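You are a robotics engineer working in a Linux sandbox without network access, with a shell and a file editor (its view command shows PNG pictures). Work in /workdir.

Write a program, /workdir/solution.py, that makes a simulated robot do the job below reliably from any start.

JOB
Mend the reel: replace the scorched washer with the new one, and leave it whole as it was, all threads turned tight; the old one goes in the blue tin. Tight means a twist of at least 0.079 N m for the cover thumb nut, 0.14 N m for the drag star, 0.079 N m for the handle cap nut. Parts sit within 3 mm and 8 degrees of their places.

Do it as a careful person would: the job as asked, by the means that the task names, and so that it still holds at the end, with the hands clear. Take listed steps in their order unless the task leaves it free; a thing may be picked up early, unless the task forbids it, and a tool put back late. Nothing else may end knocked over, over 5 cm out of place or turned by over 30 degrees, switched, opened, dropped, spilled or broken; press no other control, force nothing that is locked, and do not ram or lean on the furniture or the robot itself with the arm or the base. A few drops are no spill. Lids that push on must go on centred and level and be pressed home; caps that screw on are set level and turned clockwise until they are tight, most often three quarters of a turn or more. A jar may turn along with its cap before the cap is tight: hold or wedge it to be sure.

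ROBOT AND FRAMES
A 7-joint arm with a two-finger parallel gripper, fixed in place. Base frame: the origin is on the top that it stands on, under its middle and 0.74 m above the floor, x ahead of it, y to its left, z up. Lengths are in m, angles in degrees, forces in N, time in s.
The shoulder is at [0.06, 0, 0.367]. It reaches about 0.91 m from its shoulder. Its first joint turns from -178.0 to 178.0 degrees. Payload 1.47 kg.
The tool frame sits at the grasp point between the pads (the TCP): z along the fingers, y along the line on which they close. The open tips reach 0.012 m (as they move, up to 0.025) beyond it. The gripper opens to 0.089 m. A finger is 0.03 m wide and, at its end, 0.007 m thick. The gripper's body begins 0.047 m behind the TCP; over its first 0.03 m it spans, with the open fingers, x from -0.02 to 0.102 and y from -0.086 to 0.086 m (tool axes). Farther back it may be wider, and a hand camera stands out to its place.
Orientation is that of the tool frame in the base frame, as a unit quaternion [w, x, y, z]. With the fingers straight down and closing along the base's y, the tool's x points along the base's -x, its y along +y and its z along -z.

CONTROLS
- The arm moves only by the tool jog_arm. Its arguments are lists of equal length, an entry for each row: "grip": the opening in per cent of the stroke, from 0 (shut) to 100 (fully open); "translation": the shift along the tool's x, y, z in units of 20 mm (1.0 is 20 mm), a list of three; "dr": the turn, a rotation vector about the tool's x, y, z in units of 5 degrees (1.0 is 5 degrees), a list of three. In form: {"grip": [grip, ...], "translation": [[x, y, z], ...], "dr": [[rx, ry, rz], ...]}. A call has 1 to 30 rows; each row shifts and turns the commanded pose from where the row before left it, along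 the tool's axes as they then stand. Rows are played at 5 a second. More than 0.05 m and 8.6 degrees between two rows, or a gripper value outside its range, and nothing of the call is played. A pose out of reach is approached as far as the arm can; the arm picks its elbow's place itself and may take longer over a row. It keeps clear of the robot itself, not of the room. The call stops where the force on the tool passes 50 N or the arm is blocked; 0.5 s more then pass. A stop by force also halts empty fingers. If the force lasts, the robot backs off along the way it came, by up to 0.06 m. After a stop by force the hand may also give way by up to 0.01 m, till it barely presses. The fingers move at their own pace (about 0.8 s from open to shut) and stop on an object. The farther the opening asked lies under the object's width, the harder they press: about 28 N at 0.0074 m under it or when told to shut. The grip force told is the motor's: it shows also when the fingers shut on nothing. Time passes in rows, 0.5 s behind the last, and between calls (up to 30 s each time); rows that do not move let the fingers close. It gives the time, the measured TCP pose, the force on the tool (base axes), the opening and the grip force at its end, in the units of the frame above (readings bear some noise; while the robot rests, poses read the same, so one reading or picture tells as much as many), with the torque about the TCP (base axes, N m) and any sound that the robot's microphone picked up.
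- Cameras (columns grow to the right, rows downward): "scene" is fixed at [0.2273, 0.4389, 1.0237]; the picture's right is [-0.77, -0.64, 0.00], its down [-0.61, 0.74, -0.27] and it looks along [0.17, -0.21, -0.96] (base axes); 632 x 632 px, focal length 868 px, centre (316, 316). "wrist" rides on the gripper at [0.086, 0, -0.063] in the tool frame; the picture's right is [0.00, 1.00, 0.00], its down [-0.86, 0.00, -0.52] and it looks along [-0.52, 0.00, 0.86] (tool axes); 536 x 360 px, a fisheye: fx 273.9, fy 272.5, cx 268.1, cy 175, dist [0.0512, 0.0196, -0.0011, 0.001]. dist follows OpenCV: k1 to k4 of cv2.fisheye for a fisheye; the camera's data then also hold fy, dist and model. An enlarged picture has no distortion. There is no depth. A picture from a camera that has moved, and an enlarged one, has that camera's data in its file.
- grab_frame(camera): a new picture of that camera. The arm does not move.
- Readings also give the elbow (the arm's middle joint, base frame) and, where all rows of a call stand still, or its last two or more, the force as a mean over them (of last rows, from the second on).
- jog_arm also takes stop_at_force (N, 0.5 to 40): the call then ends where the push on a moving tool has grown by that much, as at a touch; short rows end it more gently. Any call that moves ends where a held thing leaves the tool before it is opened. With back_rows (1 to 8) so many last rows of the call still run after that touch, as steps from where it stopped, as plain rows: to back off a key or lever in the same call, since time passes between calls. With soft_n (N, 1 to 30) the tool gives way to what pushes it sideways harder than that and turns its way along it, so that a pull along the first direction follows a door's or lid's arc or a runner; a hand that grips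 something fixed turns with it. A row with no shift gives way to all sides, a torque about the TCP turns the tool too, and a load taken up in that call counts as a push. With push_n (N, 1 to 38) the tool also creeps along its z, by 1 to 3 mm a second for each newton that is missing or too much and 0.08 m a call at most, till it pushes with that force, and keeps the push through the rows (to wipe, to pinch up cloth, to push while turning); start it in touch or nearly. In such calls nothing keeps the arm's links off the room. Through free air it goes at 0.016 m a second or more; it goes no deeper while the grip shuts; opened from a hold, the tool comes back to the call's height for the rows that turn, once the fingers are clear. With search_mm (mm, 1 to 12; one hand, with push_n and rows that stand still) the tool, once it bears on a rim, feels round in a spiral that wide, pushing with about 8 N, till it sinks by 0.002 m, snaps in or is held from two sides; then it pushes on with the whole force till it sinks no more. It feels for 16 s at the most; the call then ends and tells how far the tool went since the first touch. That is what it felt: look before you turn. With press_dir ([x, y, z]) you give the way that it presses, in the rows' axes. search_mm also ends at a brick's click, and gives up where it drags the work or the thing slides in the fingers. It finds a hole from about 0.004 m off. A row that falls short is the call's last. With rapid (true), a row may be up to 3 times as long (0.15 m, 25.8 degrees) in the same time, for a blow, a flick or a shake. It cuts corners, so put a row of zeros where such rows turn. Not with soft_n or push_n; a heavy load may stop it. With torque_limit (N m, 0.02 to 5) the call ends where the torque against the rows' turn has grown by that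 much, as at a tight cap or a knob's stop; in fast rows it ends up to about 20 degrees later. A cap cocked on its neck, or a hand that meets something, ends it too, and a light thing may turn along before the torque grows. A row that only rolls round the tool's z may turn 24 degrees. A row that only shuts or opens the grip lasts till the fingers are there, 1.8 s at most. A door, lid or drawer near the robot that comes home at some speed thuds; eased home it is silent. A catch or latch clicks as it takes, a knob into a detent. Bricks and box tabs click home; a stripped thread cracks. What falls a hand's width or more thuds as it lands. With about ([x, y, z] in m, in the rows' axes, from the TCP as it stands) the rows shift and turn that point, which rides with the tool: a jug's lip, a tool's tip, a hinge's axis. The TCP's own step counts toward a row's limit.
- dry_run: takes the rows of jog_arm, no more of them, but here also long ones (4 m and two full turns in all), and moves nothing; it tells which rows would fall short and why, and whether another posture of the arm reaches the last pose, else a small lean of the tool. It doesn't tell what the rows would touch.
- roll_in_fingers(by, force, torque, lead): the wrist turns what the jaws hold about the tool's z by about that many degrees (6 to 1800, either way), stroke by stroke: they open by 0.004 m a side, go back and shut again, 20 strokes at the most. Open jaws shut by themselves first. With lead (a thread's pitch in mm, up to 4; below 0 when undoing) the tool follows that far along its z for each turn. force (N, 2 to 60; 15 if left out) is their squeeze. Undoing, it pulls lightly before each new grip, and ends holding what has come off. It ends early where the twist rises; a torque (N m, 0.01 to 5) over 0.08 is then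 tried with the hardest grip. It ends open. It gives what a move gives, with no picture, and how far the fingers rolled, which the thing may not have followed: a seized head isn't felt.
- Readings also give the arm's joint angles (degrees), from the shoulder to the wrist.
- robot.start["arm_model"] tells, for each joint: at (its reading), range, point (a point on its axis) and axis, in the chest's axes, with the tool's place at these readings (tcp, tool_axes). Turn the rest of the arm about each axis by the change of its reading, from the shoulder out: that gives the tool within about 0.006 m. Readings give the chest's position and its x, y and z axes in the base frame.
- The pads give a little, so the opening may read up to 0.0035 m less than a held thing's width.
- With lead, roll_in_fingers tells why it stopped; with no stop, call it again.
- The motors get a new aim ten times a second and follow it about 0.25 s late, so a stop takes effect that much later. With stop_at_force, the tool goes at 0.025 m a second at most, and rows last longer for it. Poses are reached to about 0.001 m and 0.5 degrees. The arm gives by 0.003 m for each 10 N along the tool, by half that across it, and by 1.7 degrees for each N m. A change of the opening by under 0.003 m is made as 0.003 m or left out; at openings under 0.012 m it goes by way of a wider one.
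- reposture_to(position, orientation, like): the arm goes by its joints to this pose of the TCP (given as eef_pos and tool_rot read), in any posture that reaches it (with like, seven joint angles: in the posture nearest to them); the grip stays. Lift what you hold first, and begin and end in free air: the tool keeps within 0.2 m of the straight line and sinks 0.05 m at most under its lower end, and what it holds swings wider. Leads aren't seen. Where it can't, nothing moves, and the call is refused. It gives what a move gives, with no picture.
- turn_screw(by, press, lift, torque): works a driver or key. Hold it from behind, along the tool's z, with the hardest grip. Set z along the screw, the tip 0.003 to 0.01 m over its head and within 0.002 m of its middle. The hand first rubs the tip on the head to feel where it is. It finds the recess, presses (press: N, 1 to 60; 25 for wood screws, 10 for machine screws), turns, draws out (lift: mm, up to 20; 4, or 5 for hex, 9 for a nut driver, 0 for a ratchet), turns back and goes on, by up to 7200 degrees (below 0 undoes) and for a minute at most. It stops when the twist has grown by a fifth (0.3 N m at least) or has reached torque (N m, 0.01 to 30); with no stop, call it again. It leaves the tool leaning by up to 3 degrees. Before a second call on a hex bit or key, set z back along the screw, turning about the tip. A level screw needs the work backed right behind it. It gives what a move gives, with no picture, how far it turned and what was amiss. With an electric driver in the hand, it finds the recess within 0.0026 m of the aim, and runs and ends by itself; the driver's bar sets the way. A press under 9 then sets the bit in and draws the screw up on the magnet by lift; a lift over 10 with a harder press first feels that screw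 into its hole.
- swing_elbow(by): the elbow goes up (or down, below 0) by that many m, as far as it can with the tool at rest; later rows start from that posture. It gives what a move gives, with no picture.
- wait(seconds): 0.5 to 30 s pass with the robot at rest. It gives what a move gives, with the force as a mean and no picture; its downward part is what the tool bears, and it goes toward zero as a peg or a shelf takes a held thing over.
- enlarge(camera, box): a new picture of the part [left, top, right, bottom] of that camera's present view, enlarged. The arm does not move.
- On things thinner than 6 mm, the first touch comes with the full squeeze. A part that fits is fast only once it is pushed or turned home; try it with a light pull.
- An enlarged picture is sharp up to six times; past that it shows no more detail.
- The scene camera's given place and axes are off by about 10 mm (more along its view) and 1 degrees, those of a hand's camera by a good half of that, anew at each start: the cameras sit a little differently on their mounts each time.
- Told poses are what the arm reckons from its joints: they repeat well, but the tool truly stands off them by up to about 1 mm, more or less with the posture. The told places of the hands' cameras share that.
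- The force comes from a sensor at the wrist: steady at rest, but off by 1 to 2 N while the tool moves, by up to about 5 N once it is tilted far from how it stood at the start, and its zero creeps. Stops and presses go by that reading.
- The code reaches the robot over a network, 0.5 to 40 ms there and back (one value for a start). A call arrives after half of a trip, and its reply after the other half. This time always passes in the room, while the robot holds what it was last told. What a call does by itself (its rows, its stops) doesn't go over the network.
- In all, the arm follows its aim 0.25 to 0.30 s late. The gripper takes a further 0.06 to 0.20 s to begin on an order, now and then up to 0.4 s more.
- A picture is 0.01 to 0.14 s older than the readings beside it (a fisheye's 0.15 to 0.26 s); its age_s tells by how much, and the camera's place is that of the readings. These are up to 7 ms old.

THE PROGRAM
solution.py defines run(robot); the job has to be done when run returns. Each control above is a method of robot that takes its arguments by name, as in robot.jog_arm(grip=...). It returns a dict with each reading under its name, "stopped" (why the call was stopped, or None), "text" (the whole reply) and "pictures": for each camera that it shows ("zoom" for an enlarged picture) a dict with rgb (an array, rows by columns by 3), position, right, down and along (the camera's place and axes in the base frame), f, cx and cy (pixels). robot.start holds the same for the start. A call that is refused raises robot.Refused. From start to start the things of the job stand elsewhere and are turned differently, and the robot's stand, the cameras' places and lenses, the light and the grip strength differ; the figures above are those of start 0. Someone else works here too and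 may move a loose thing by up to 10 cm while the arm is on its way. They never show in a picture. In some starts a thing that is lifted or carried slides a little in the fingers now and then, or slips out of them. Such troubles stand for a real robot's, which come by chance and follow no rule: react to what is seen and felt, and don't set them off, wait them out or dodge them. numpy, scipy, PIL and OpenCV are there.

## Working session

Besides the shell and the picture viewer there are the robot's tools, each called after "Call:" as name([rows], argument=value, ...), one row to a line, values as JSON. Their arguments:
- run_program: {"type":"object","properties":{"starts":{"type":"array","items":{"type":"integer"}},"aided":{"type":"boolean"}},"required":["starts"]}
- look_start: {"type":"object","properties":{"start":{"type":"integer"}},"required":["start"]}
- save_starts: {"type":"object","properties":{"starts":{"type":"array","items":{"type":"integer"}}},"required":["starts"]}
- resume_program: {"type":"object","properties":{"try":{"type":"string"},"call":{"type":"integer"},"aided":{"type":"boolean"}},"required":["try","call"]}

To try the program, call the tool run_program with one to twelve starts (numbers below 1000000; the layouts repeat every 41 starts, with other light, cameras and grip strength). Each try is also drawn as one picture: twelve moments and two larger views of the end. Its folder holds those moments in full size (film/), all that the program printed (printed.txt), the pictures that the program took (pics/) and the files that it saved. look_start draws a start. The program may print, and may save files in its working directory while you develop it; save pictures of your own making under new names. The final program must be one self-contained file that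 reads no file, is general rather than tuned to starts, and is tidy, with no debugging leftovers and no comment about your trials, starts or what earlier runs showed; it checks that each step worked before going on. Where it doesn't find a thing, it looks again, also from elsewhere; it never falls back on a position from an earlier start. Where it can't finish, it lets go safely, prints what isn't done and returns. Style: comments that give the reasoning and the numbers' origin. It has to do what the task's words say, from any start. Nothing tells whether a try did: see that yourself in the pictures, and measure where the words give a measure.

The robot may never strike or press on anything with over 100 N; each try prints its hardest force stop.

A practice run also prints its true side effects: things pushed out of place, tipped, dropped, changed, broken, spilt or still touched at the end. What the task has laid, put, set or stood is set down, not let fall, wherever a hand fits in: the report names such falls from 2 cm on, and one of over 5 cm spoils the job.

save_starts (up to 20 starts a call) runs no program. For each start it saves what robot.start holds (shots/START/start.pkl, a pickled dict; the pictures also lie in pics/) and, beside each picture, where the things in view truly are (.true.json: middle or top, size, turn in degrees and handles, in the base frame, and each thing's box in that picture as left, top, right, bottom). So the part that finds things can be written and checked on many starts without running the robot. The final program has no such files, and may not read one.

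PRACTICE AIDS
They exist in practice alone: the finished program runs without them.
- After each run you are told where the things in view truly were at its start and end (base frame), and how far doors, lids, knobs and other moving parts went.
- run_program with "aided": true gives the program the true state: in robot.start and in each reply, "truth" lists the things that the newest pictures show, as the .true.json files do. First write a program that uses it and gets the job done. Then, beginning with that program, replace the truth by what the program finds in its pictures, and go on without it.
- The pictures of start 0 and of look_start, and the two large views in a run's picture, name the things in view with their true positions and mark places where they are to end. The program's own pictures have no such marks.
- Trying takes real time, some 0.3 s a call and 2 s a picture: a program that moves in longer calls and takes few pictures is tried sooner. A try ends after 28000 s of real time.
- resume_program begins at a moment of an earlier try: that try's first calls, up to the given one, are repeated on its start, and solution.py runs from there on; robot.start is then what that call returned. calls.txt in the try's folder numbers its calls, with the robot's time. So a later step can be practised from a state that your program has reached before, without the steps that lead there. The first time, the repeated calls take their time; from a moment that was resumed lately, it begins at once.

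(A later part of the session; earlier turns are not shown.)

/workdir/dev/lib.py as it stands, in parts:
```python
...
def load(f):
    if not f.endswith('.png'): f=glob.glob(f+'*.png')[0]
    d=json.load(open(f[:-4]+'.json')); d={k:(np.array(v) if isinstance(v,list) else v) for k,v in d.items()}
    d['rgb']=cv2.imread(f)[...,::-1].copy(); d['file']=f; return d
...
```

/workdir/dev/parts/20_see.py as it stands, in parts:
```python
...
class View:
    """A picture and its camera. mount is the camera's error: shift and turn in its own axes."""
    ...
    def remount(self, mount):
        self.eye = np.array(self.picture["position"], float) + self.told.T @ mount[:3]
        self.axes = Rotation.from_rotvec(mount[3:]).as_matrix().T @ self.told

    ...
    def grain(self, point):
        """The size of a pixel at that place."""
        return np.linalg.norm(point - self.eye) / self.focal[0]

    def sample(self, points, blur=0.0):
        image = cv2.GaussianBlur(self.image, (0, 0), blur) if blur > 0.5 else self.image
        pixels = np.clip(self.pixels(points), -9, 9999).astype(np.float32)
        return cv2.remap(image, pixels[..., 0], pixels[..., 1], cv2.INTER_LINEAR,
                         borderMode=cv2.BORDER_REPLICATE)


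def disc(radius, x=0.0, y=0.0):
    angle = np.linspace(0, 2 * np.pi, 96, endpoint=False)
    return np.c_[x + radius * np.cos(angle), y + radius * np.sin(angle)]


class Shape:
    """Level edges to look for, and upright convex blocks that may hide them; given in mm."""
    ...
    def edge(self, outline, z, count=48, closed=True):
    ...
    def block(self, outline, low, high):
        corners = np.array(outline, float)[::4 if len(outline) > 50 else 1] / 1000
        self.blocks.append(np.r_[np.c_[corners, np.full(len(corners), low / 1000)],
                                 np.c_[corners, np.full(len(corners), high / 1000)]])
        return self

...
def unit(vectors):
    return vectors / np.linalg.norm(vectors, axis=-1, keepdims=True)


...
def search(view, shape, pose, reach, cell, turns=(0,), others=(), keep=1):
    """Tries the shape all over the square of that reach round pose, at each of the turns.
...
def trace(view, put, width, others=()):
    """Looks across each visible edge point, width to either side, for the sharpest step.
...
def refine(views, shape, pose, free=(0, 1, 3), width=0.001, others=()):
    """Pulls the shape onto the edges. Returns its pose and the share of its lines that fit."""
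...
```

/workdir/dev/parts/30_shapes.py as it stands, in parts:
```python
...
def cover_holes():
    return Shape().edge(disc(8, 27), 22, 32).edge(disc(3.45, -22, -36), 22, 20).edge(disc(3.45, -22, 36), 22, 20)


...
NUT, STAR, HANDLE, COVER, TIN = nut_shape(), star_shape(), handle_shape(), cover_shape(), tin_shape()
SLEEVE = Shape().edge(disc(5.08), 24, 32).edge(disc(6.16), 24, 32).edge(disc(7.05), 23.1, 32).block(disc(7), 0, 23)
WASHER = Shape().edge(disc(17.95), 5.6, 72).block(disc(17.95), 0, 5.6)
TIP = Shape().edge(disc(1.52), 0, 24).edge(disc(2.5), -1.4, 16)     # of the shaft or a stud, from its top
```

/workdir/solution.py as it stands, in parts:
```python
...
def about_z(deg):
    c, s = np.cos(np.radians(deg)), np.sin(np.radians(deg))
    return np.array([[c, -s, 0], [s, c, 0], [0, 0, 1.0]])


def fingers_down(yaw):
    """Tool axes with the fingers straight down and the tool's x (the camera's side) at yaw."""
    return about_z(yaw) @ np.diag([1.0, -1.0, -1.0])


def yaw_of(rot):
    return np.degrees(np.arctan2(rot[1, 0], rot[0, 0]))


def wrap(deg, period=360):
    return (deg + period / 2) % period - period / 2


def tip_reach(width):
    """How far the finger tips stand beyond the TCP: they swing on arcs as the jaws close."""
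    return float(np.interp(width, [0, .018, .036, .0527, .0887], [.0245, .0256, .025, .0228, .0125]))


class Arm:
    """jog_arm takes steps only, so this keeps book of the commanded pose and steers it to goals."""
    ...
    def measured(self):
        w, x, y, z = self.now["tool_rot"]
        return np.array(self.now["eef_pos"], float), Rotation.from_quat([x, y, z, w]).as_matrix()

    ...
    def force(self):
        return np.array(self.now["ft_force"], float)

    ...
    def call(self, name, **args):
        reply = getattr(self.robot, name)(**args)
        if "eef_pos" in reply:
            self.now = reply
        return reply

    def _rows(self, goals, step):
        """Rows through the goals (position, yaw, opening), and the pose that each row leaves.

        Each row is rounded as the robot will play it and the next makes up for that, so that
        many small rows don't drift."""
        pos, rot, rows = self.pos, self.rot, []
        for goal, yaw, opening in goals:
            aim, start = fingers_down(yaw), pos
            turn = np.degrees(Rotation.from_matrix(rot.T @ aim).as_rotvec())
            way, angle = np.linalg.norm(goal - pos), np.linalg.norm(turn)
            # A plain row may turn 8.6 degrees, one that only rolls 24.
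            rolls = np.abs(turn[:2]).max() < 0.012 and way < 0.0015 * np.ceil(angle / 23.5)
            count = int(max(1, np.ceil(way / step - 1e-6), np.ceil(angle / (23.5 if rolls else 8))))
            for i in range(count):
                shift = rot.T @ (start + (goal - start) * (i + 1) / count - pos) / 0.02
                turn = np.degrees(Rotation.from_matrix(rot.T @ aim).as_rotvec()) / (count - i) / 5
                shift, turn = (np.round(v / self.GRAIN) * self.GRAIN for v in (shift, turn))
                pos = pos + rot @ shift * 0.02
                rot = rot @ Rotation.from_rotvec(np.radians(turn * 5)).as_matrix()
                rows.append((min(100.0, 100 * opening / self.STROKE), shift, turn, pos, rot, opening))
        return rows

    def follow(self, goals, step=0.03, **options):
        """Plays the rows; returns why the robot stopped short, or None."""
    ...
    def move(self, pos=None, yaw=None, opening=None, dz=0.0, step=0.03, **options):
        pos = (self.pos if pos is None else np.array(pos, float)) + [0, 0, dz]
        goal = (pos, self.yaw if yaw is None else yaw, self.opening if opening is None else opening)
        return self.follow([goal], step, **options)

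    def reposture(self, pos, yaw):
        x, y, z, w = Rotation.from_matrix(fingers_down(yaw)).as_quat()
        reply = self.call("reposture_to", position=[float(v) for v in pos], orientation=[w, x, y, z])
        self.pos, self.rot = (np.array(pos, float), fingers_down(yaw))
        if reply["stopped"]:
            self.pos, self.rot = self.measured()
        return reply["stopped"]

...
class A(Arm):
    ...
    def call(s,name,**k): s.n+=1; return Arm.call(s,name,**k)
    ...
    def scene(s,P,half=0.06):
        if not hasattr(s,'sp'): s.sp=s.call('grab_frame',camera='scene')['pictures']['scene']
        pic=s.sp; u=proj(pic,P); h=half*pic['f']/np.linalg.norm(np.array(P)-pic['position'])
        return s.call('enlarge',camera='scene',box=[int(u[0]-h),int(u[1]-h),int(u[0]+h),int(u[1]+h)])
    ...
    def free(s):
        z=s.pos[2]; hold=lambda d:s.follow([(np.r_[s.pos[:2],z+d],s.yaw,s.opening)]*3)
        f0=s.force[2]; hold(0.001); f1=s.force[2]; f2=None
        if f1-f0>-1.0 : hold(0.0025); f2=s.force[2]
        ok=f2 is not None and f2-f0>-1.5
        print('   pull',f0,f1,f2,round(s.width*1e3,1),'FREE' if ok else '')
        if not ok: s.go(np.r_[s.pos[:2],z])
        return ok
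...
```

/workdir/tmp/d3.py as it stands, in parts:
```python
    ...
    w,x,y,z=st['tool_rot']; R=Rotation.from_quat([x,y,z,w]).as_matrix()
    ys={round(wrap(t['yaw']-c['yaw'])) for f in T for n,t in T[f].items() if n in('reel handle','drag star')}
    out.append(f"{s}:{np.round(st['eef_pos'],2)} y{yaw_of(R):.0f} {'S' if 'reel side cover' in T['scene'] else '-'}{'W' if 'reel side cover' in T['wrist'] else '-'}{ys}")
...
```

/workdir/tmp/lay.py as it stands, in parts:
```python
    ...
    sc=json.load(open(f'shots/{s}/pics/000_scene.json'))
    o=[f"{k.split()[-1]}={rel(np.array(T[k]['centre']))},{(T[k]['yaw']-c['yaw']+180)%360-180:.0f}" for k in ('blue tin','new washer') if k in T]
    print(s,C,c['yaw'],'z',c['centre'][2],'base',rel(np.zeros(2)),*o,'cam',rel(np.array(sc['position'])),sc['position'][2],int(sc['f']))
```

```bash
cd /workdir; cat >> dev/parts/30_shapes.py <<'E'


def mm(x, y, z, turn=0.0):
    return np.array([x / 1000, y / 1000, z / 1000, turn])


def within(frame, pose):
    """A pose given in a frame, in the axes that the frame itself is given in."""
    return np.r_[frame[:3] + about_z(frame[3]) @ pose[:3], frame[3] + pose[3]]


def relative(frame, pose):
    return np.r_[about_z(-frame[3]) @ (pose[:3] - frame[:3]), wrap(pose[3] - frame[3])]


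def whole_reel_outline():
    """The few large features by which the whole reel is told from afar."""
    reel = Shape().edge(disc(53.85), 104, 64).edge(disc(8), 158, 12).edge(disc(8, 27), 158, 12).edge(disc(11, 85), 178, 16)
    for side in (-1, 1):
        reel.edge(disc(7, -22, 36 * side), 118, 12).edge([(36, 7.8 * side), (72, 7.4 * side)], 144, 14, closed=False)
    return reel


# The reel's frame: under the middle of its cover, at z = 0, with x towards the handle's knob.
# The board lies 18 mm high. Shaft and studs are given by their tips.
BOARD = 0.018
SHAFT, STUDS = mm(27, 0, 153), (mm(-22, -36, 115.1), mm(-22, 36, 115.1))
PITCH = 0.001        # of all three threads
THREAD = 0.0063      # how far a nut rises till it is off


class Part:
    """seat: its foot on the reel. post: the tip that it goes on over. span: its width in the grip.
    tips: how far over its foot the finger tips take it. room: what it and the fingers need on the
    board (x from, x to, y either way). period: after how many degrees it looks the same; 0 if round.
    tight: the twist to turn it to, if it has a thread."""

    def __init__(self, name, shape, seat, post, span, tips, room, period=0, tight=0.0):
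        self.name, self.shape, self.seat, self.post = name, shape, seat, post
        self.span, self.tips, self.room = span / 1000, tips / 1000, np.array(room) / 1000
        self.period, self.tight = period, tight
        self.pose = None     # where it was last seen lying, off the reel
        self.place = None    # where it is to be laid down, in the reel's frame
E
cat > dev/parts/40_job.py <<'E'
# ----------------------------------------------------------------------------------------------
# The job
# ----------------------------------------------------------------------------------------------

TRAVEL = 0.225       # TCP height at which the tips, and the cover below them, clear the reel
SURVEY = 0.38        # TCP height for looking round, well over the leaflet (0.265)


class Trouble(Exception):
    """A step did not work."""


class Job:
    def __init__(self, robot):
        self.robot, self.arm = robot, Arm(robot)
        self.lens = robot.start["pictures"]["wrist"]
        pos, rot = self.arm.measured()
        self.lens_at = rot.T @ (np.array(self.lens["position"]) - pos)
        self.lens_axes = View(self.lens).told @ rot
        self.mount = np.zeros(6)
        self.reel = self.tin = self.held = self.hold = None

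        small = (-20, 20, 25)
        self.cap = Part("handle cap nut", NUT, mm(27, 0, 144), SHAFT, 15.6, 3, small, tight=0.14)
        self.handle = Part("handle", HANDLE, mm(27, 0, 138), SHAFT, 15, 1, (-40, 75, 25), period=360)
        self.star = Part("drag star", STAR, mm(27, 0, 124), SHAFT, 50, 3, (-33, 33, 48), period=60, tight=0.24)
        self.sleeve = Part("sleeve", SLEEVE, mm(27, 0, 100), SHAFT, 13.5, 11, small)
        self.nuts = [Part("cover thumb nut", NUT, stud - mm(0, 0, 9.1), stud, 15.6, 2.5, small, tight=0.14)
                     for stud in STUDS]
        self.cover = Part("cover", COVER + cover_holes(), mm(0, 0, 84), SHAFT, 22, 25, (-60, 60, 60), period=360)
        self.old = Part("scorched washer", WASHER, mm(27, 0, 94), SHAFT, 35.8, 1, (-25, 25, 40))
        self.new = Part("new washer", WASHER, mm(27, 0, 94), SHAFT, 35.8, 1, (-25, 25, 40))
        self.stack = [self.cover, *self.nuts, self.sleeve, self.star, self.handle, self.cap]
        self.mounted = [self.old, *self.stack]

    @property
    def facing(self):
        """The hand's usual yaw: the camera away from the knob, the fingers across the handle."""
        return self.reel[3] + 180

    # -- getting about and looking -------------------------------------------------------------

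    def must(self, stopped):
        if stopped:
            raise Trouble(f"the arm was stopped: {stopped}")

    def travel(self, pos, yaw, opening=None, low=False):
        """To a pose by way of the travelling height; low if the straight way is known to be free."""
        arm = self.arm
        opening = arm.opening if opening is None else opening
        height = max(arm.pos[2], pos[2], 0 if low else TRAVEL)
        goals = [(np.r_[arm.pos[:2], height], arm.yaw, arm.opening)] if arm.pos[2] < height - 0.005 else []
        if pos[2] < height - 0.005:
            goals.append((np.r_[pos[:2], height], yaw, opening))
        self.must(arm.follow(goals + [(np.array(pos[:3]), yaw, opening)]))

    def settle(self):
        """The wrist camera's pictures are a quarter of a second old, so the arm has to be at rest."""
        self.arm.call("wait", seconds=0.5)

    def frame(self):
        self.settle()
        return View(self.arm.call("grab_frame", camera="wrist")["pictures"]["wrist"], self.mount)

    def zoom(self, point, radius):
        """An enlarged wrist picture of what lies within radius of the point."""
        pos, rot = self.arm.measured()
        right, down, along = self.lens_axes @ rot.T
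        whole = View({**self.lens, "position": pos + rot @ self.lens_at, "right": right, "down": down,
                      "along": along}, self.mount)
        # Enlarging by more than six shows nothing new: 45 px to either side of 536.
        half = int(np.clip(radius / whole.grain(point[:3]), 45, whole.size[1] // 2 - 1))
        x, y = np.clip(whole.pixels(point[:3]), half, whole.size - half).astype(int).tolist()
        reply = self.arm.call("enlarge", camera="wrist", box=[x - half, y - half, x + half, y + half])
        return View(reply["pictures"]["zoom"], self.mount)

    def look(self, point, radius, height, lean=None, yaw=None, low=False):
        """Takes the camera to that height over the point, as nearly plumb as its field allows."""
        yaw = self.facing if yaw is None else yaw
        if lean is None:
            # The picture ends about 5 degrees beyond the plumb line.
            lean = max(np.degrees(np.arctan(radius / height)) - 3, 7)
        rot = fingers_down(yaw)
        eye = point[:3] + [0, 0, height] + rot[:, 0] * height * np.tan(np.radians(lean))
        self.travel(eye - rot @ (self.lens_at + self.lens_axes.T @ self.mount[:3]), yaw, low=low)
        self.settle()
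        return self.zoom(point, radius)

    # -- finding the reel ------------------------------------------------------------------------

    @staticmethod
    def reel_guesses(view):
        """Dark discs as large as the cover, each with its best fit of the whole reel, best first."""
        rim, outline, guesses = Shape().edge(disc(53.85), 104, 96), whole_reel_outline(), []
        # The camera may be 12 mm nearer or farther than told, which changes the sizes seen.
        for z in (-0.012, 0, 0.012):
            for _, pose in search(view, rim, np.array([0.06, 0, z, 0]), 0.7, 0.003, keep=6):
                inner, middle, outer = (np.exp(view.sample(Shape().edge(disc(r), 104).at(pose).points[None])).mean(2) - 25
                                        for r in (35, 45, 70))
                if np.median([inner, middle]) < 0.75 * np.percentile(outer, 70):
                    guesses += search(view, outline, pose, 0.006, 0.002, range(0, 360, 8))
        return sorted(guesses, key=lambda guess: -guess[0])

    def hover(self, xy):
        """Brings the camera high over a spot, on the side away from the robot."""
        yaw = np.degrees(np.arctan2(xy[1], xy[0] - 0.06))
        distance = np.clip(np.hypot(xy[0] - 0.06, xy[1]), 0.3, 0.55)
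        pos = np.array([0.06, 0, SURVEY]) + about_z(yaw)[:, 0] * distance
        self.must(self.arm.reposture(pos, yaw))

    def find_reel(self):
        """Tries the likeliest places from above, then all round, till a close fit bears one out."""
        pictures = self.robot.start["pictures"].values()
        guesses = sorted((g for picture in pictures for g in self.reel_guesses(View(picture))), key=lambda g: -g[0])
        spots = []
        for score, pose in guesses:
            if score > 0.4 and all(np.linalg.norm(pose[:2] - spot) > 0.15 for spot in spots):
                spots.append(pose[:2])
        spots += [np.array([0.06, 0]) + 0.5 * about_z(yaw)[:2, 0] for yaw in (-90, -45, 0, 45, 90)]
        for spot in spots:
            self.hover(spot)
            for score, pose in self.reel_guesses(self.frame())[:1]:
                note(f"guess {score:.2f} {pose}")
                if score > 0.45 and self.calibrate(pose * [1, 1, 0, 1]):
                    return
        raise Trouble("the reel was not found")

    def calibrate(self, guess):
        """Finds the reel and the wrist camera's mounting error together, from several sides."""
        self.reel, self.mount = guess, np.zeros(6)
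        shape, views, poses = self.reel_shape(), [], []
        for turn, lean in ((0, 18), (0, 38), (80, 34), (150, 18), (-45, 22)):
            view = self.look(within(guess, mm(10, 0, 110)), 0.088, 0.21, lean, guess[3] + 180 + turn)
            # Each view by itself first: it sees the reel displaced by the camera's own error.
            around = poses[0] if poses else guess
            tries = [(around + [0, 0, z, 0], range(-12, 13, 3)) for z in np.arange(-0.02, 0.021, 0.005)] \
                if not poses else [(around, (-2, 0, 2))]
            _, pose = max((search(view, shape, p, 0.04, 0.001, turns)[0] for p, turns in tries), key=lambda r: r[0])
            pose, fit = refine([view], shape, pose, (0, 1, 2, 3), 0.002)
            note(f"calib view {_:.2f} {fit:.2f} {relative(guess, pose) * [1e3, 1e3, 1e3, 1]}")
            if fit < 0.3:
                return False
            views.append(view)
            poses.append(pose)

        def misses(unknown, seen):
            put, out = shape.at(np.r_[unknown[6:8], 0, unknown[8]]), []
            for view, (index, across, pixels, clear) in zip(views, seen):
                view.remount(unknown[:6])
                out.append(((view.pixels(put.points[index]) - pixels) * across).sum(1) * clear)
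            return np.concatenate(out)

        unknown = np.r_[self.mount, poses[0][:2], poses[0][3]]
        for width in (0.0006, 0.0005, 0.0004):
            seen = []
            for view, pose in zip(views, poses):
                index, across, found, clear = trace(view, shape.at(pose), width)
                pixels = view.pixels(found)
                seen.append((index, unit(view.pixels(found + across * 1e-4) - pixels), pixels, clear))
            for loss in ("linear", "soft_l1"):
                unknown = least_squares(misses, unknown, args=(seen,), loss=loss, f_scale=0.5,
                                        x_scale=[0.001] * 8 + [0.1]).x
            error = np.median(np.abs(misses(unknown, seen)))
            poses = [np.r_[unknown[6:8], 0, unknown[8]]] * len(views)
        note(f"mount {unknown[:3] * 1e3} {np.degrees(unknown[3:6])} reel {poses[0]} error {error:.2f}")
        if error > 0.8:
            return False
        self.mount, self.reel = unknown[:6], poses[0]
        return True

    def reel_shape(self):
        """What can be seen of the reel as it now is. The star's turn and what lies deep are left out."""
        shape = Shape()
        for part in self.mounted:
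            if part is self.star:
                shape.block(disc(28, 27), 126, 134)
            elif part is not self.sleeve:
                shape += part.shape.at(part.seat)
        for post in (SHAFT, *STUDS):
            shape += TIP.at(post)
        return shape.block(disc(4, 27), 94, 138).block(disc(2.5, 27), 138, 151)

    def see_reel(self):
        """The reel sits loose in its cleats and shifts by a few mm while it is worked on."""
        shape = self.reel_shape()
        for turn in (0, 60, -45):
            view = self.look(within(self.reel, mm(5, 0, 110)), 0.07, 0.19, yaw=self.facing + turn)
            _, pose = search(view, shape, self.reel, 0.008, 0.0005, np.arange(-12, 12.1, 1.5))[0]
            pose, fit = refine([view], shape, pose)
            note(f"reel {_:.2f} {fit:.2f} {relative(self.reel, pose) * [1e3, 1e3, 1e3, 1]}")
            if fit > 0.35:
                self.reel = pose
                return view
        raise Trouble("the reel is not as it should be")

    def pinpoint(self, shape, pose, period=0, others=(), reach=0.003, low=False):
        """A close look from straight above, where an error in height hardly counts."""
        middle = within(pose, np.r_[shape.points.mean(0), 0])
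        radius = np.linalg.norm(shape.at(pose).points - middle[:3], axis=1).max() + reach + 0.003
        view = self.look(middle, radius, max(0.125, 3 * radius), low=low)
        turns = {0: (0,), 60: range(-30, 30, 2), 360: range(-10, 11, 1)}[period]
        _, found = search(view, shape, pose, reach, max(0.00015, radius / 150), turns, others)[0]
        found, fit = refine([view], shape, found, (0, 1, 3) if period else (0, 1), 0.0006, others)
        note(f"  pinpoint {_:.2f} {fit:.2f} {relative(pose, found) * [1e3, 1e3, 1e3, 1]}")
        return found, fit

    def on_reel(self, part):
        """Where a mounted part is, exactly."""
        self.see_reel()
        others = [b for other in self.mounted if other is not part and other is not self.star
                  for b in other.shape.at(within(self.reel, other.seat)).blocks]
        others += Shape().block(disc(4, 27), 94, 138).block(disc(2.5, 27), 138, 153).at(self.reel).blocks
        pose, fit = self.pinpoint(part.shape, within(self.reel, part.seat), part.period, others, low=True)
        if fit < 0.3:
            raise Trouble(f"the {part.name} is not on its seat")
        return pose

    # -- the board -----------------------------------------------------------------------------

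    def plan_places(self):
        """Gives each part a place on the board, clear of the rest and within easy reach."""
        taken = []
        for pose, (x, y) in ((self.new.pose, (0.025, 0.04)), (self.tin, (0.058, 0.048))):
            at = relative(self.reel, pose)
            taken.append((at[0] - x, at[0] + x, at[1] - y, at[1] + y))
        for part in sorted(self.stack, key=lambda p: -p.room[2] * (p.room[1] - p.room[0])):
            back, ahead, side = part.room
            best = None
            for x in np.arange(-0.2, 0.32, 0.005):
                for y in np.arange(-0.15, 0.056, 0.005):
                    # The hand's body reaches 0.102 to -x, 0.02 to +x and 0.086 sideways.
                    beside = y < -0.147 or x < -0.11 or x > (0.215 if part is self.cap else 0.168)
                    reach = np.linalg.norm(within(self.reel, np.array([x, y, 0, 0]))[:2] - [0.06, 0])
                    clear = all(x + ahead < a or x + back > b or y + side < c or y - side > d for a, b, c, d in taken)
                    cost = abs(x - 0.03) + 0.2 * abs(y)
                    if beside and clear and 0.22 < reach < 0.63 and y - side > -0.185 and y + side < 0.1:
                        if best is None or cost < best[0]:
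                            best = cost, x, y
            if best is None:
                raise Trouble(f"there is no room to lay the {part.name} down")
            _, x, y = best
            part.place = np.array([x, y, BOARD, 0])
            taken.append((x + back, x + ahead, y - side, y + side))
            note(f"place {part.name} {x:.3f} {y:.3f}")

    def survey_board(self):
        self.travel(within(self.reel, mm(190, -70, 300))[:3], self.facing, 0.066)
        view = self.frame()
        middle = within(self.reel, mm(200, -80, 0))
        score, self.tin = search(view, TIN, middle + [0, 0, BOARD, 0], 0.2, 0.0015, range(0, 180, 4))[0]
        note(f"tin {score:.2f} {relative(self.reel, self.tin)}")
        score, self.new.pose = search(view, WASHER, middle + [0, 0, 0.030, 0], 0.15, 0.001)[0]
        note(f"washer {score:.2f} {relative(self.reel, self.new.pose)}")

    # -- holding ---------------------------------------------------------------------------------

    def lower(self, z, force=2.5, step=0.001):
        """Goes down to z; True if it met something on the way."""
        stopped = self.arm.move(np.r_[self.arm.pos[:2], z], step=step, stop_at_force=force)
        if stopped and "as much as was asked" not in stopped:
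            self.must(stopped)
        return bool(stopped)

    def wide(self, part):
        """The opening at which the fingers pass round a part; the star is 56 mm over its tips."""
        return 0.064 if part is self.star else part.span + 0.006 if part is self.cap else part.span + 0.008

    def squeeze(self, part):
        """The jaws press their hardest from 7.4 mm under a thing's width."""
        return part.span - 0.008

    def grasp(self, part, pose, yaw, low=False):
        arm = self.arm
        # The cap nut is held 4 mm towards the camera, so that the fingers miss the counterweight.
        pos = pose[:3] - about_z(yaw)[:, 0] * (0.004 if part is self.cap else 0)
        pos[2] += part.tips + tip_reach(part.span)
        top = part.shape.points[:, 2].max() if part is not self.handle else 0.022
        above = pose[2] + top + 0.006 + tip_reach(part.span)
        self.travel(np.r_[pos[:2], above], yaw, self.wide(part), low)
        if self.lower(pos[2], 3, 0.003) and arm.pos[2] > pos[2] + 0.002:
            arm.move(np.r_[pos[:2], above])
            raise Trouble(f"the fingers met something beside the {part.name}")
        before = arm.measured()[0]
        arm.move(opening=self.squeeze(part))
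        show(self, "grasp")
        if abs(arm.width - part.span) > 0.0025:
            arm.move(opening=self.wide(part))
            arm.move(np.r_[pos[:2], above])
            raise Trouble(f"the fingers did not close on the {part.name}")
        # The jaws centre it sideways, and square it if it isn't round.
        self.held = part
        self.hold = relative(np.r_[arm.measured()[0], yaw], pose) * [1, 0, 1, 1]
        if part in (self.star, self.handle):
            self.hold[3] = 180 + 60 * round((self.hold[3] - 180) / 60)

    def release(self, rise=0.03):
        self.arm.move(opening=self.wide(self.held))
        self.held = None
        self.must(self.arm.move(dz=rise, step=0.006))

    def tcp_for(self, pose, yaw):
        """Where the TCP has to be for the held part's foot to be at pose."""
        return pose[:3] - about_z(yaw) @ self.hold[:3]

    def foot(self):
        return self.arm.measured()[0][2] + self.hold[2]

    def in_hand(self):
        part = self.held
        self.settle()
        pos, rot = self.arm.measured()
        hand = np.r_[pos, yaw_of(rot)]
        pose = within(hand, self.hold)
        shape = part.shape + TIP.at(mm(0, 0, -500))
        middle = within(pose, np.r_[part.shape.points.mean(0), 0])
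        view = self.zoom(middle, np.linalg.norm(part.shape.at(pose).points - middle[:3], axis=1).max() + 0.008)
        half = self.arm.width * 500
        fingers = Shape()
        for side in (-1, 1):
            fingers.block([(x, side * y) for x in (-15, 15) for y in (half, half + 12)], -1000 * tip_reach(self.arm.width), 40)
        others = fingers.at(hand).blocks
        _, found = search(view, part.shape, pose, 0.005, 0.0003, range(-6, 7, 2) if part.period else (0,), others)[0]
        found, fit = refine([view], part.shape, found, (0, 1, 3) if part.period else (0, 1), 0.0006, others)
        full, fit2 = refine([view], part.shape, found, (0, 1, 2, 3) if part.period else (0, 1, 2), 0.0005, others)
        note(f"  in hand {_:.2f} {fit:.2f} {(relative(hand, found) - self.hold) * [1e3, 1e3, 1e3, 1]} {fit2:.2f} {(relative(hand, full) - self.hold) * [1e3, 1e3, 1e3, 1]}")

    def set_down(self, pose, yaw):
        pos = self.tcp_for(pose, yaw)
        self.travel(pos + [0, 0, 0.008], yaw)
        touched = self.lower(pos[2] - 0.005, 2)
        show(self, f"set {touched} {(self.foot() - pose[2]) * 1e3:.1f}")
        self.release()

    def lay_down(self, part):
        pose = within(self.reel, part.place)
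        yaw = self.facing if part.period != 360 else pose[3] - self.hold[3]
        pose[3] = yaw + self.hold[3]
        self.set_down(pose, yaw)
        part.pose, fit = self.pinpoint(part.shape, pose, part.period, low=True)

    def pick_up(self, part):
        part.pose, fit = self.pinpoint(part.shape, part.pose, part.period, reach=0.005)
        yaw = self.facing + (wrap(part.pose[3] + 180 - self.facing, part.period) if part.period else 0)
        self.grasp(part, part.pose, yaw, low=True)
        self.in_hand()
        self.must(self.arm.move(dz=0.015, step=0.003))

    # -- threads ---------------------------------------------------------------------------------

    def sweep(self, part):
        """The yaws between which the hand works a thread: whole flats apart, away from the leaflet."""
        return (self.facing - 36, self.facing + 36) if part is self.cap else (self.facing - 60, self.facing + 120)

    def arc(self, axis, start, end, z, opening, lead=0.0, pace=23.0):
        """Goals that turn the hand about an upright axis, rising by lead for each turn to the left."""
        yaws = np.linspace(start, end, int(np.ceil(abs(end - start) / pace)) + 1)[1:]
        return [(np.r_[(axis[:3] - about_z(yaw) @ self.hold[:3])[:2], z + lead * (yaw - start) / 360], yaw, opening)
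                for yaw in yaws]

    def comes_free(self, slack):
        """Pulls lightly, a mm at a time: the reel would tilt at about 4 N."""
        arm, start = self.arm, self.arm.pos.copy()
        pulls = []
        for rise in (0.001, 0.002, 0.003, 0.004, 0.005):
            self.must(arm.follow([(start + [0, 0, rise], arm.yaw, arm.opening)] * 3))
            pulls.append(round(slack - arm.force[2], 1))
            if slack - arm.force[2] > 2.0:
                self.must(arm.move(start))
                note(f"  pull {pulls}")
                return False
        note(f"  pull {pulls} free")
        return True

    def unscrew(self, part, pose):
        arm = self.arm
        start, end = self.sweep(part)
        if part.period:
            shift = wrap(pose[3] - start, part.period)
            start, end = start + shift, end + shift
        slack = arm.force[2]
        self.grasp(part, pose, start)
        shut, wide, turned = self.squeeze(part), self.wide(part), 0
        while turned < 10 * 360:
            self.must(arm.follow(self.arc(pose, start, end, arm.pos[2], shut, PITCH)))
            turned += end - start
            if turned % 360 < 1: show(self, f"undo {turned / 360:.1f}")
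            if turned >= 5.4 * 360 and self.comes_free(slack):
                note(f"off after {turned / 360:.1f}")
                return
            back = self.arc(pose, end, start, arm.pos[2], wide)
            self.must(arm.follow([(arm.pos, end, wide)] + back + [(*back[-1][:2], shut)]))
        raise Trouble(f"the {part.name} does not come off")

    # -- taking apart ----------------------------------------------------------------------------

    def take_off(self, part):
        arm = self.arm
        pose = self.on_reel(part)
        if part.tight:
            self.unscrew(part, pose)
        else:
            self.grasp(part, pose, pose[3] + 180 if part.period else self.facing)
        clear = part.post[2] + 0.006 - self.hold[2]
        stopped = arm.move(np.r_[arm.pos[:2], max(clear, arm.pos[2] + 0.003)], step=0.003, stop_at_force=4)
        show(self, f"lifted {stopped}")
        self.must(stopped)
        self.mounted.remove(part)
        self.in_hand()

    def discard(self):
        view = self.look(self.tin + [0, 0, 0.02, 0], 0.075, 0.25)
        _, pose = search(view, TIN, self.tin, 0.01, 0.0007, range(-6, 7, 2))[0]
        self.tin, fit = refine([view], TIN, pose)
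        note(f"tin {_:.2f} {fit:.2f} {relative(self.reel, self.tin)}")
        self.set_down(self.tin + [0, 0, 0.004, 0], self.facing)

    def take_apart(self):
        for part in self.stack[::-1]:
            note(f"== {part.name}")
            self.take_off(part)
            self.lay_down(part)
        self.take_off(self.old)
        self.discard()
E
cat > dev/debug.py <<'E'
np.set_printoptions(precision=3, suppress=True, linewidth=200)
import pickle, base64
def note(text): print(text)
_calls=[0]
def show(job,tag=''):
    a=job.arm; r=a.now; p,R=a.measured(); T=about_z(-job.reel[3]); d=T@(p-job.reel[:3])*1e3; F=T@a.force; e=T@(p-a.pos)*1e3
    skip=('t','eef_pos','tool_rot','ft_force','wrist_torque','width','finger_force','joint angles','elbow','chest position','chest axes',"joints allow a turn about the tool's z of",'mean force')
    extra=[l for l in r['text'].split('\n') if l.split(':')[0] not in skip and 'as much as was asked' not in l]
    foot=f" foot={job.foot()*1e3:.1f}" if job.held else f" tip={(p[2]-tip_reach(a.width))*1e3:.1f}"
    print(f"  {tag} t={r['t']:.0f} p=({d[0]:.1f},{d[1]:.1f}){foot} e=({e[0]:.1f},{e[1]:.1f},{e[2]:.1f}) yaw={wrap(yaw_of(R)-job.facing):.1f} w={a.width*1e3:.1f} F=({F[0]:.1f},{F[1]:.1f},{F[2]:.1f}) Tz={a.twist}",' | '.join(extra)[:90])
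_oc=Arm.call
def _call(self,name,**k):
    _calls[0]+=1; return _oc(self,name,**k)
Arm.call=_call
def save(job,tag):
    d=dict(job.__dict__); d.pop('robot'); a=d.pop('arm'); d['_arm']=(a.pos,a.rot,a.opening); d['_calls']=_calls[0]
    d['lens']={k:(v if k!='rgb' else None) for k,v in d['lens'].items()}
    class P(pickle.Pickler):
        def persistent_id(s,o):
            if isinstance(o,Part): return ('part',parts.index(o))
    parts=[job.old,job.new,*job.stack]
    d['_parts']=[{k:v for k,v in p.__dict__.items() if k in('pose','place','seat','turns','lost')} for p in parts]
    with open(f'state_{tag}.pkl','wb') as f: P(f).dump(d)
    print(f'[saved {tag} at call {_calls[0]}]')
def restore(robot,blob):
    import io
    job=Job.__new__(Job); job.robot=robot; job.arm=Arm(robot)
    st=dict(robot.start); pic=robot.grab_frame(camera='wrist')['pictures']['wrist']; st['pictures']={'wrist':pic}
    class Fake: start=st
    f=Job(Fake); parts=[f.old,f.new,*f.stack]; job.__dict__.update({k:v for k,v in f.__dict__.items() if k not in('robot','arm')})
    class U(pickle.Unpickler):
        def persistent_load(s,i): return parts[i[1]]
    d=U(io.BytesIO(base64.b64decode(blob))).load()
    job.arm.pos,job.arm.rot,job.arm.opening=d.pop('_arm'); _calls[0]=d.pop('_calls')+1; d.pop('lens')
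    for p,v in zip(parts,d.pop('_parts')): p.__dict__.update(v)
    job.__dict__.update(d); return job
E
cat > tmp/mk.py <<'E'
import sys,glob,base64,py_compile
src=''.join(open(f).read().rstrip('\n')+'\n\n\n' for f in sorted(glob.glob('/workdir/dev/parts/*.py')))
src+=open('/workdir/dev/debug.py').read()
if len(sys.argv)>2: src+='STATE=%r\n'%base64.b64encode(open(sys.argv[2],'rb').read())
src+=open(sys.argv[1]).read()
open('/workdir/solution.py','w').write(src); py_compile.compile('/workdir/solution.py',doraise=True)
E
cat > dev/r1.py <<'E'
def run(robot):
    job=Job(robot); job.find_reel(); job.survey_board(); job.plan_places()
    for part in job.stack[::-1]:
        note(f"== {part.name}"); job.take_off(part); job.lay_down(part); save(job,str(len(job.mounted)))
    for turn,lean in ((0,18),(0,38),(90,34),(150,18)): job.look(within(job.reel,mm(5,0,100)),0.07,0.19,lean,job.facing+turn)
    job.take_off(job.old); job.discard(); save(job,'0')
    for turn,lean in ((0,18),(0,38),(90,34),(150,18)): job.look(within(job.reel,mm(5,0,100)),0.07,0.19,lean,job.facing+turn)
E
cat > tmp/d6.py <<'E'
exec(open('/workdir/dev/lib.py').read())
import pickle
note=print
class Rb: start=pickle.load(open('shots/13/start.pkl','rb'))
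for s,C,yaw in ((13,(0.3076,-0.4844),135),(15,(0.125,0.56),-90),(16,(0.56,-0.125),180),(8,(0.449,0.343),-135)):
    job=Job(Rb); fs=iter(sorted(glob.glob(f'runs/012_start{s}/pics/*zoom.png'))[:6])
    job.look=lambda *a,**k:View(load(next(fs)))
    t=time.time(); print(job.calibrate(np.array([C[0]+.01,C[1]-.01,0,yaw+4.])),time.time()-t)
job.new.pose=within(job.reel,mm(170,-115,30)); job.tin=within(job.reel,mm(300,-115,18)); job.plan_places()
job.reel=np.array([.51,-.025,0,180]);job.new.pose=within(job.reel,mm(170,-115,30)); job.tin=within(job.reel,mm(300,-115,18)); job.plan_places()
E
python3 tmp/d6.py
```

```text
calib view 0.76 0.82 [19.157 10.934 -7.341 -4.336]
calib view 0.77 0.83 [18.952 10.144 -6.897 -4.394]
calib view 0.73 0.82 [ 3.11   3.122 -6.813 -4.155]
calib view 0.80 0.87 [ 2.789  3.175 -6.793 -4.242]
calib view 0.78 0.73 [27.552 -3.528 -7.617 -4.366]
mount [-12.01    1.002  -7.633] [ 0.071  0.073 -0.605] reel [  0.307  -0.484   0.    135.339] error 0.38
True 8.474433183670044
calib view 0.79 0.92 [ -8.737  -7.035 -11.548  -4.015]
calib view 0.78 0.87 [ -8.785  -6.945 -11.293  -4.152]
calib view 0.73 0.87 [-14.155  -6.781 -11.133  -3.944]
calib view 0.78 0.85 [-14.09   -6.496 -11.298  -3.996]
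calib view 0.77 0.89 [ -8.381 -11.748 -11.205  -4.038]
mount [ -2.808   3.945 -10.965] [ 0.093  0.022 -0.009] reel [  0.125   0.561   0.    -89.989] error 0.35
True 8.37462854385376
calib view 0.81 0.75 [ -2.567 -15.929  11.935  -3.805]
calib view 0.79 0.77 [ -2.756 -15.578  12.305  -3.842]
calib view 0.68 0.76 [ 14.562 -23.836  12.774  -3.618]
calib view 0.74 0.79 [ 14.562 -23.495  12.544  -3.674]
calib view 0.81 0.76 [ 3.288  0.582 12.115 -3.763]
mount [ 6.863  4.505 17.119] [ 0.138 -0.474  0.201] reel [  0.559  -0.125   0.    179.933] error 0.46
True 7.959875822067261
calib view 0.81 0.82 [ -3.582 -12.161  -0.679  -3.262]
calib view 0.78 0.77 [ -3.973 -11.479  -0.402  -3.196]
calib view 0.73 0.79 [ -3.736 -15.573  -0.071  -3.201]
calib view 0.80 0.69 [ -3.029 -15.368  -0.255  -3.353]
calib view 0.79 0.71 [ -1.047 -11.577  -0.154  -3.344]
mount [-1.845  2.563  0.924] [0.225 0.004 0.651] reel [   0.45     0.343    0.    -134.949] error 0.42
True 6.46121072769165
place cover 0.170 0.000
place drag star 0.265 0.000
place handle 0.030 -0.150
place cover thumb nut -0.030 -0.150
place cover thumb nut -0.070 -0.150
place sleeve 0.215 -0.085
place handle cap nut 0.215 -0.135
place cover 0.170 0.000
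place drag star -0.115 0.000
place handle 0.030 -0.150
place cover thumb nut -0.030 -0.150
place cover thumb nut -0.070 -0.150
place sleeve -0.115 -0.075
place handle cap nut -0.115 -0.125
```

```bash
cd /workdir; python3 tmp/mk.py dev/r1.py
```

```text
(no output)
```

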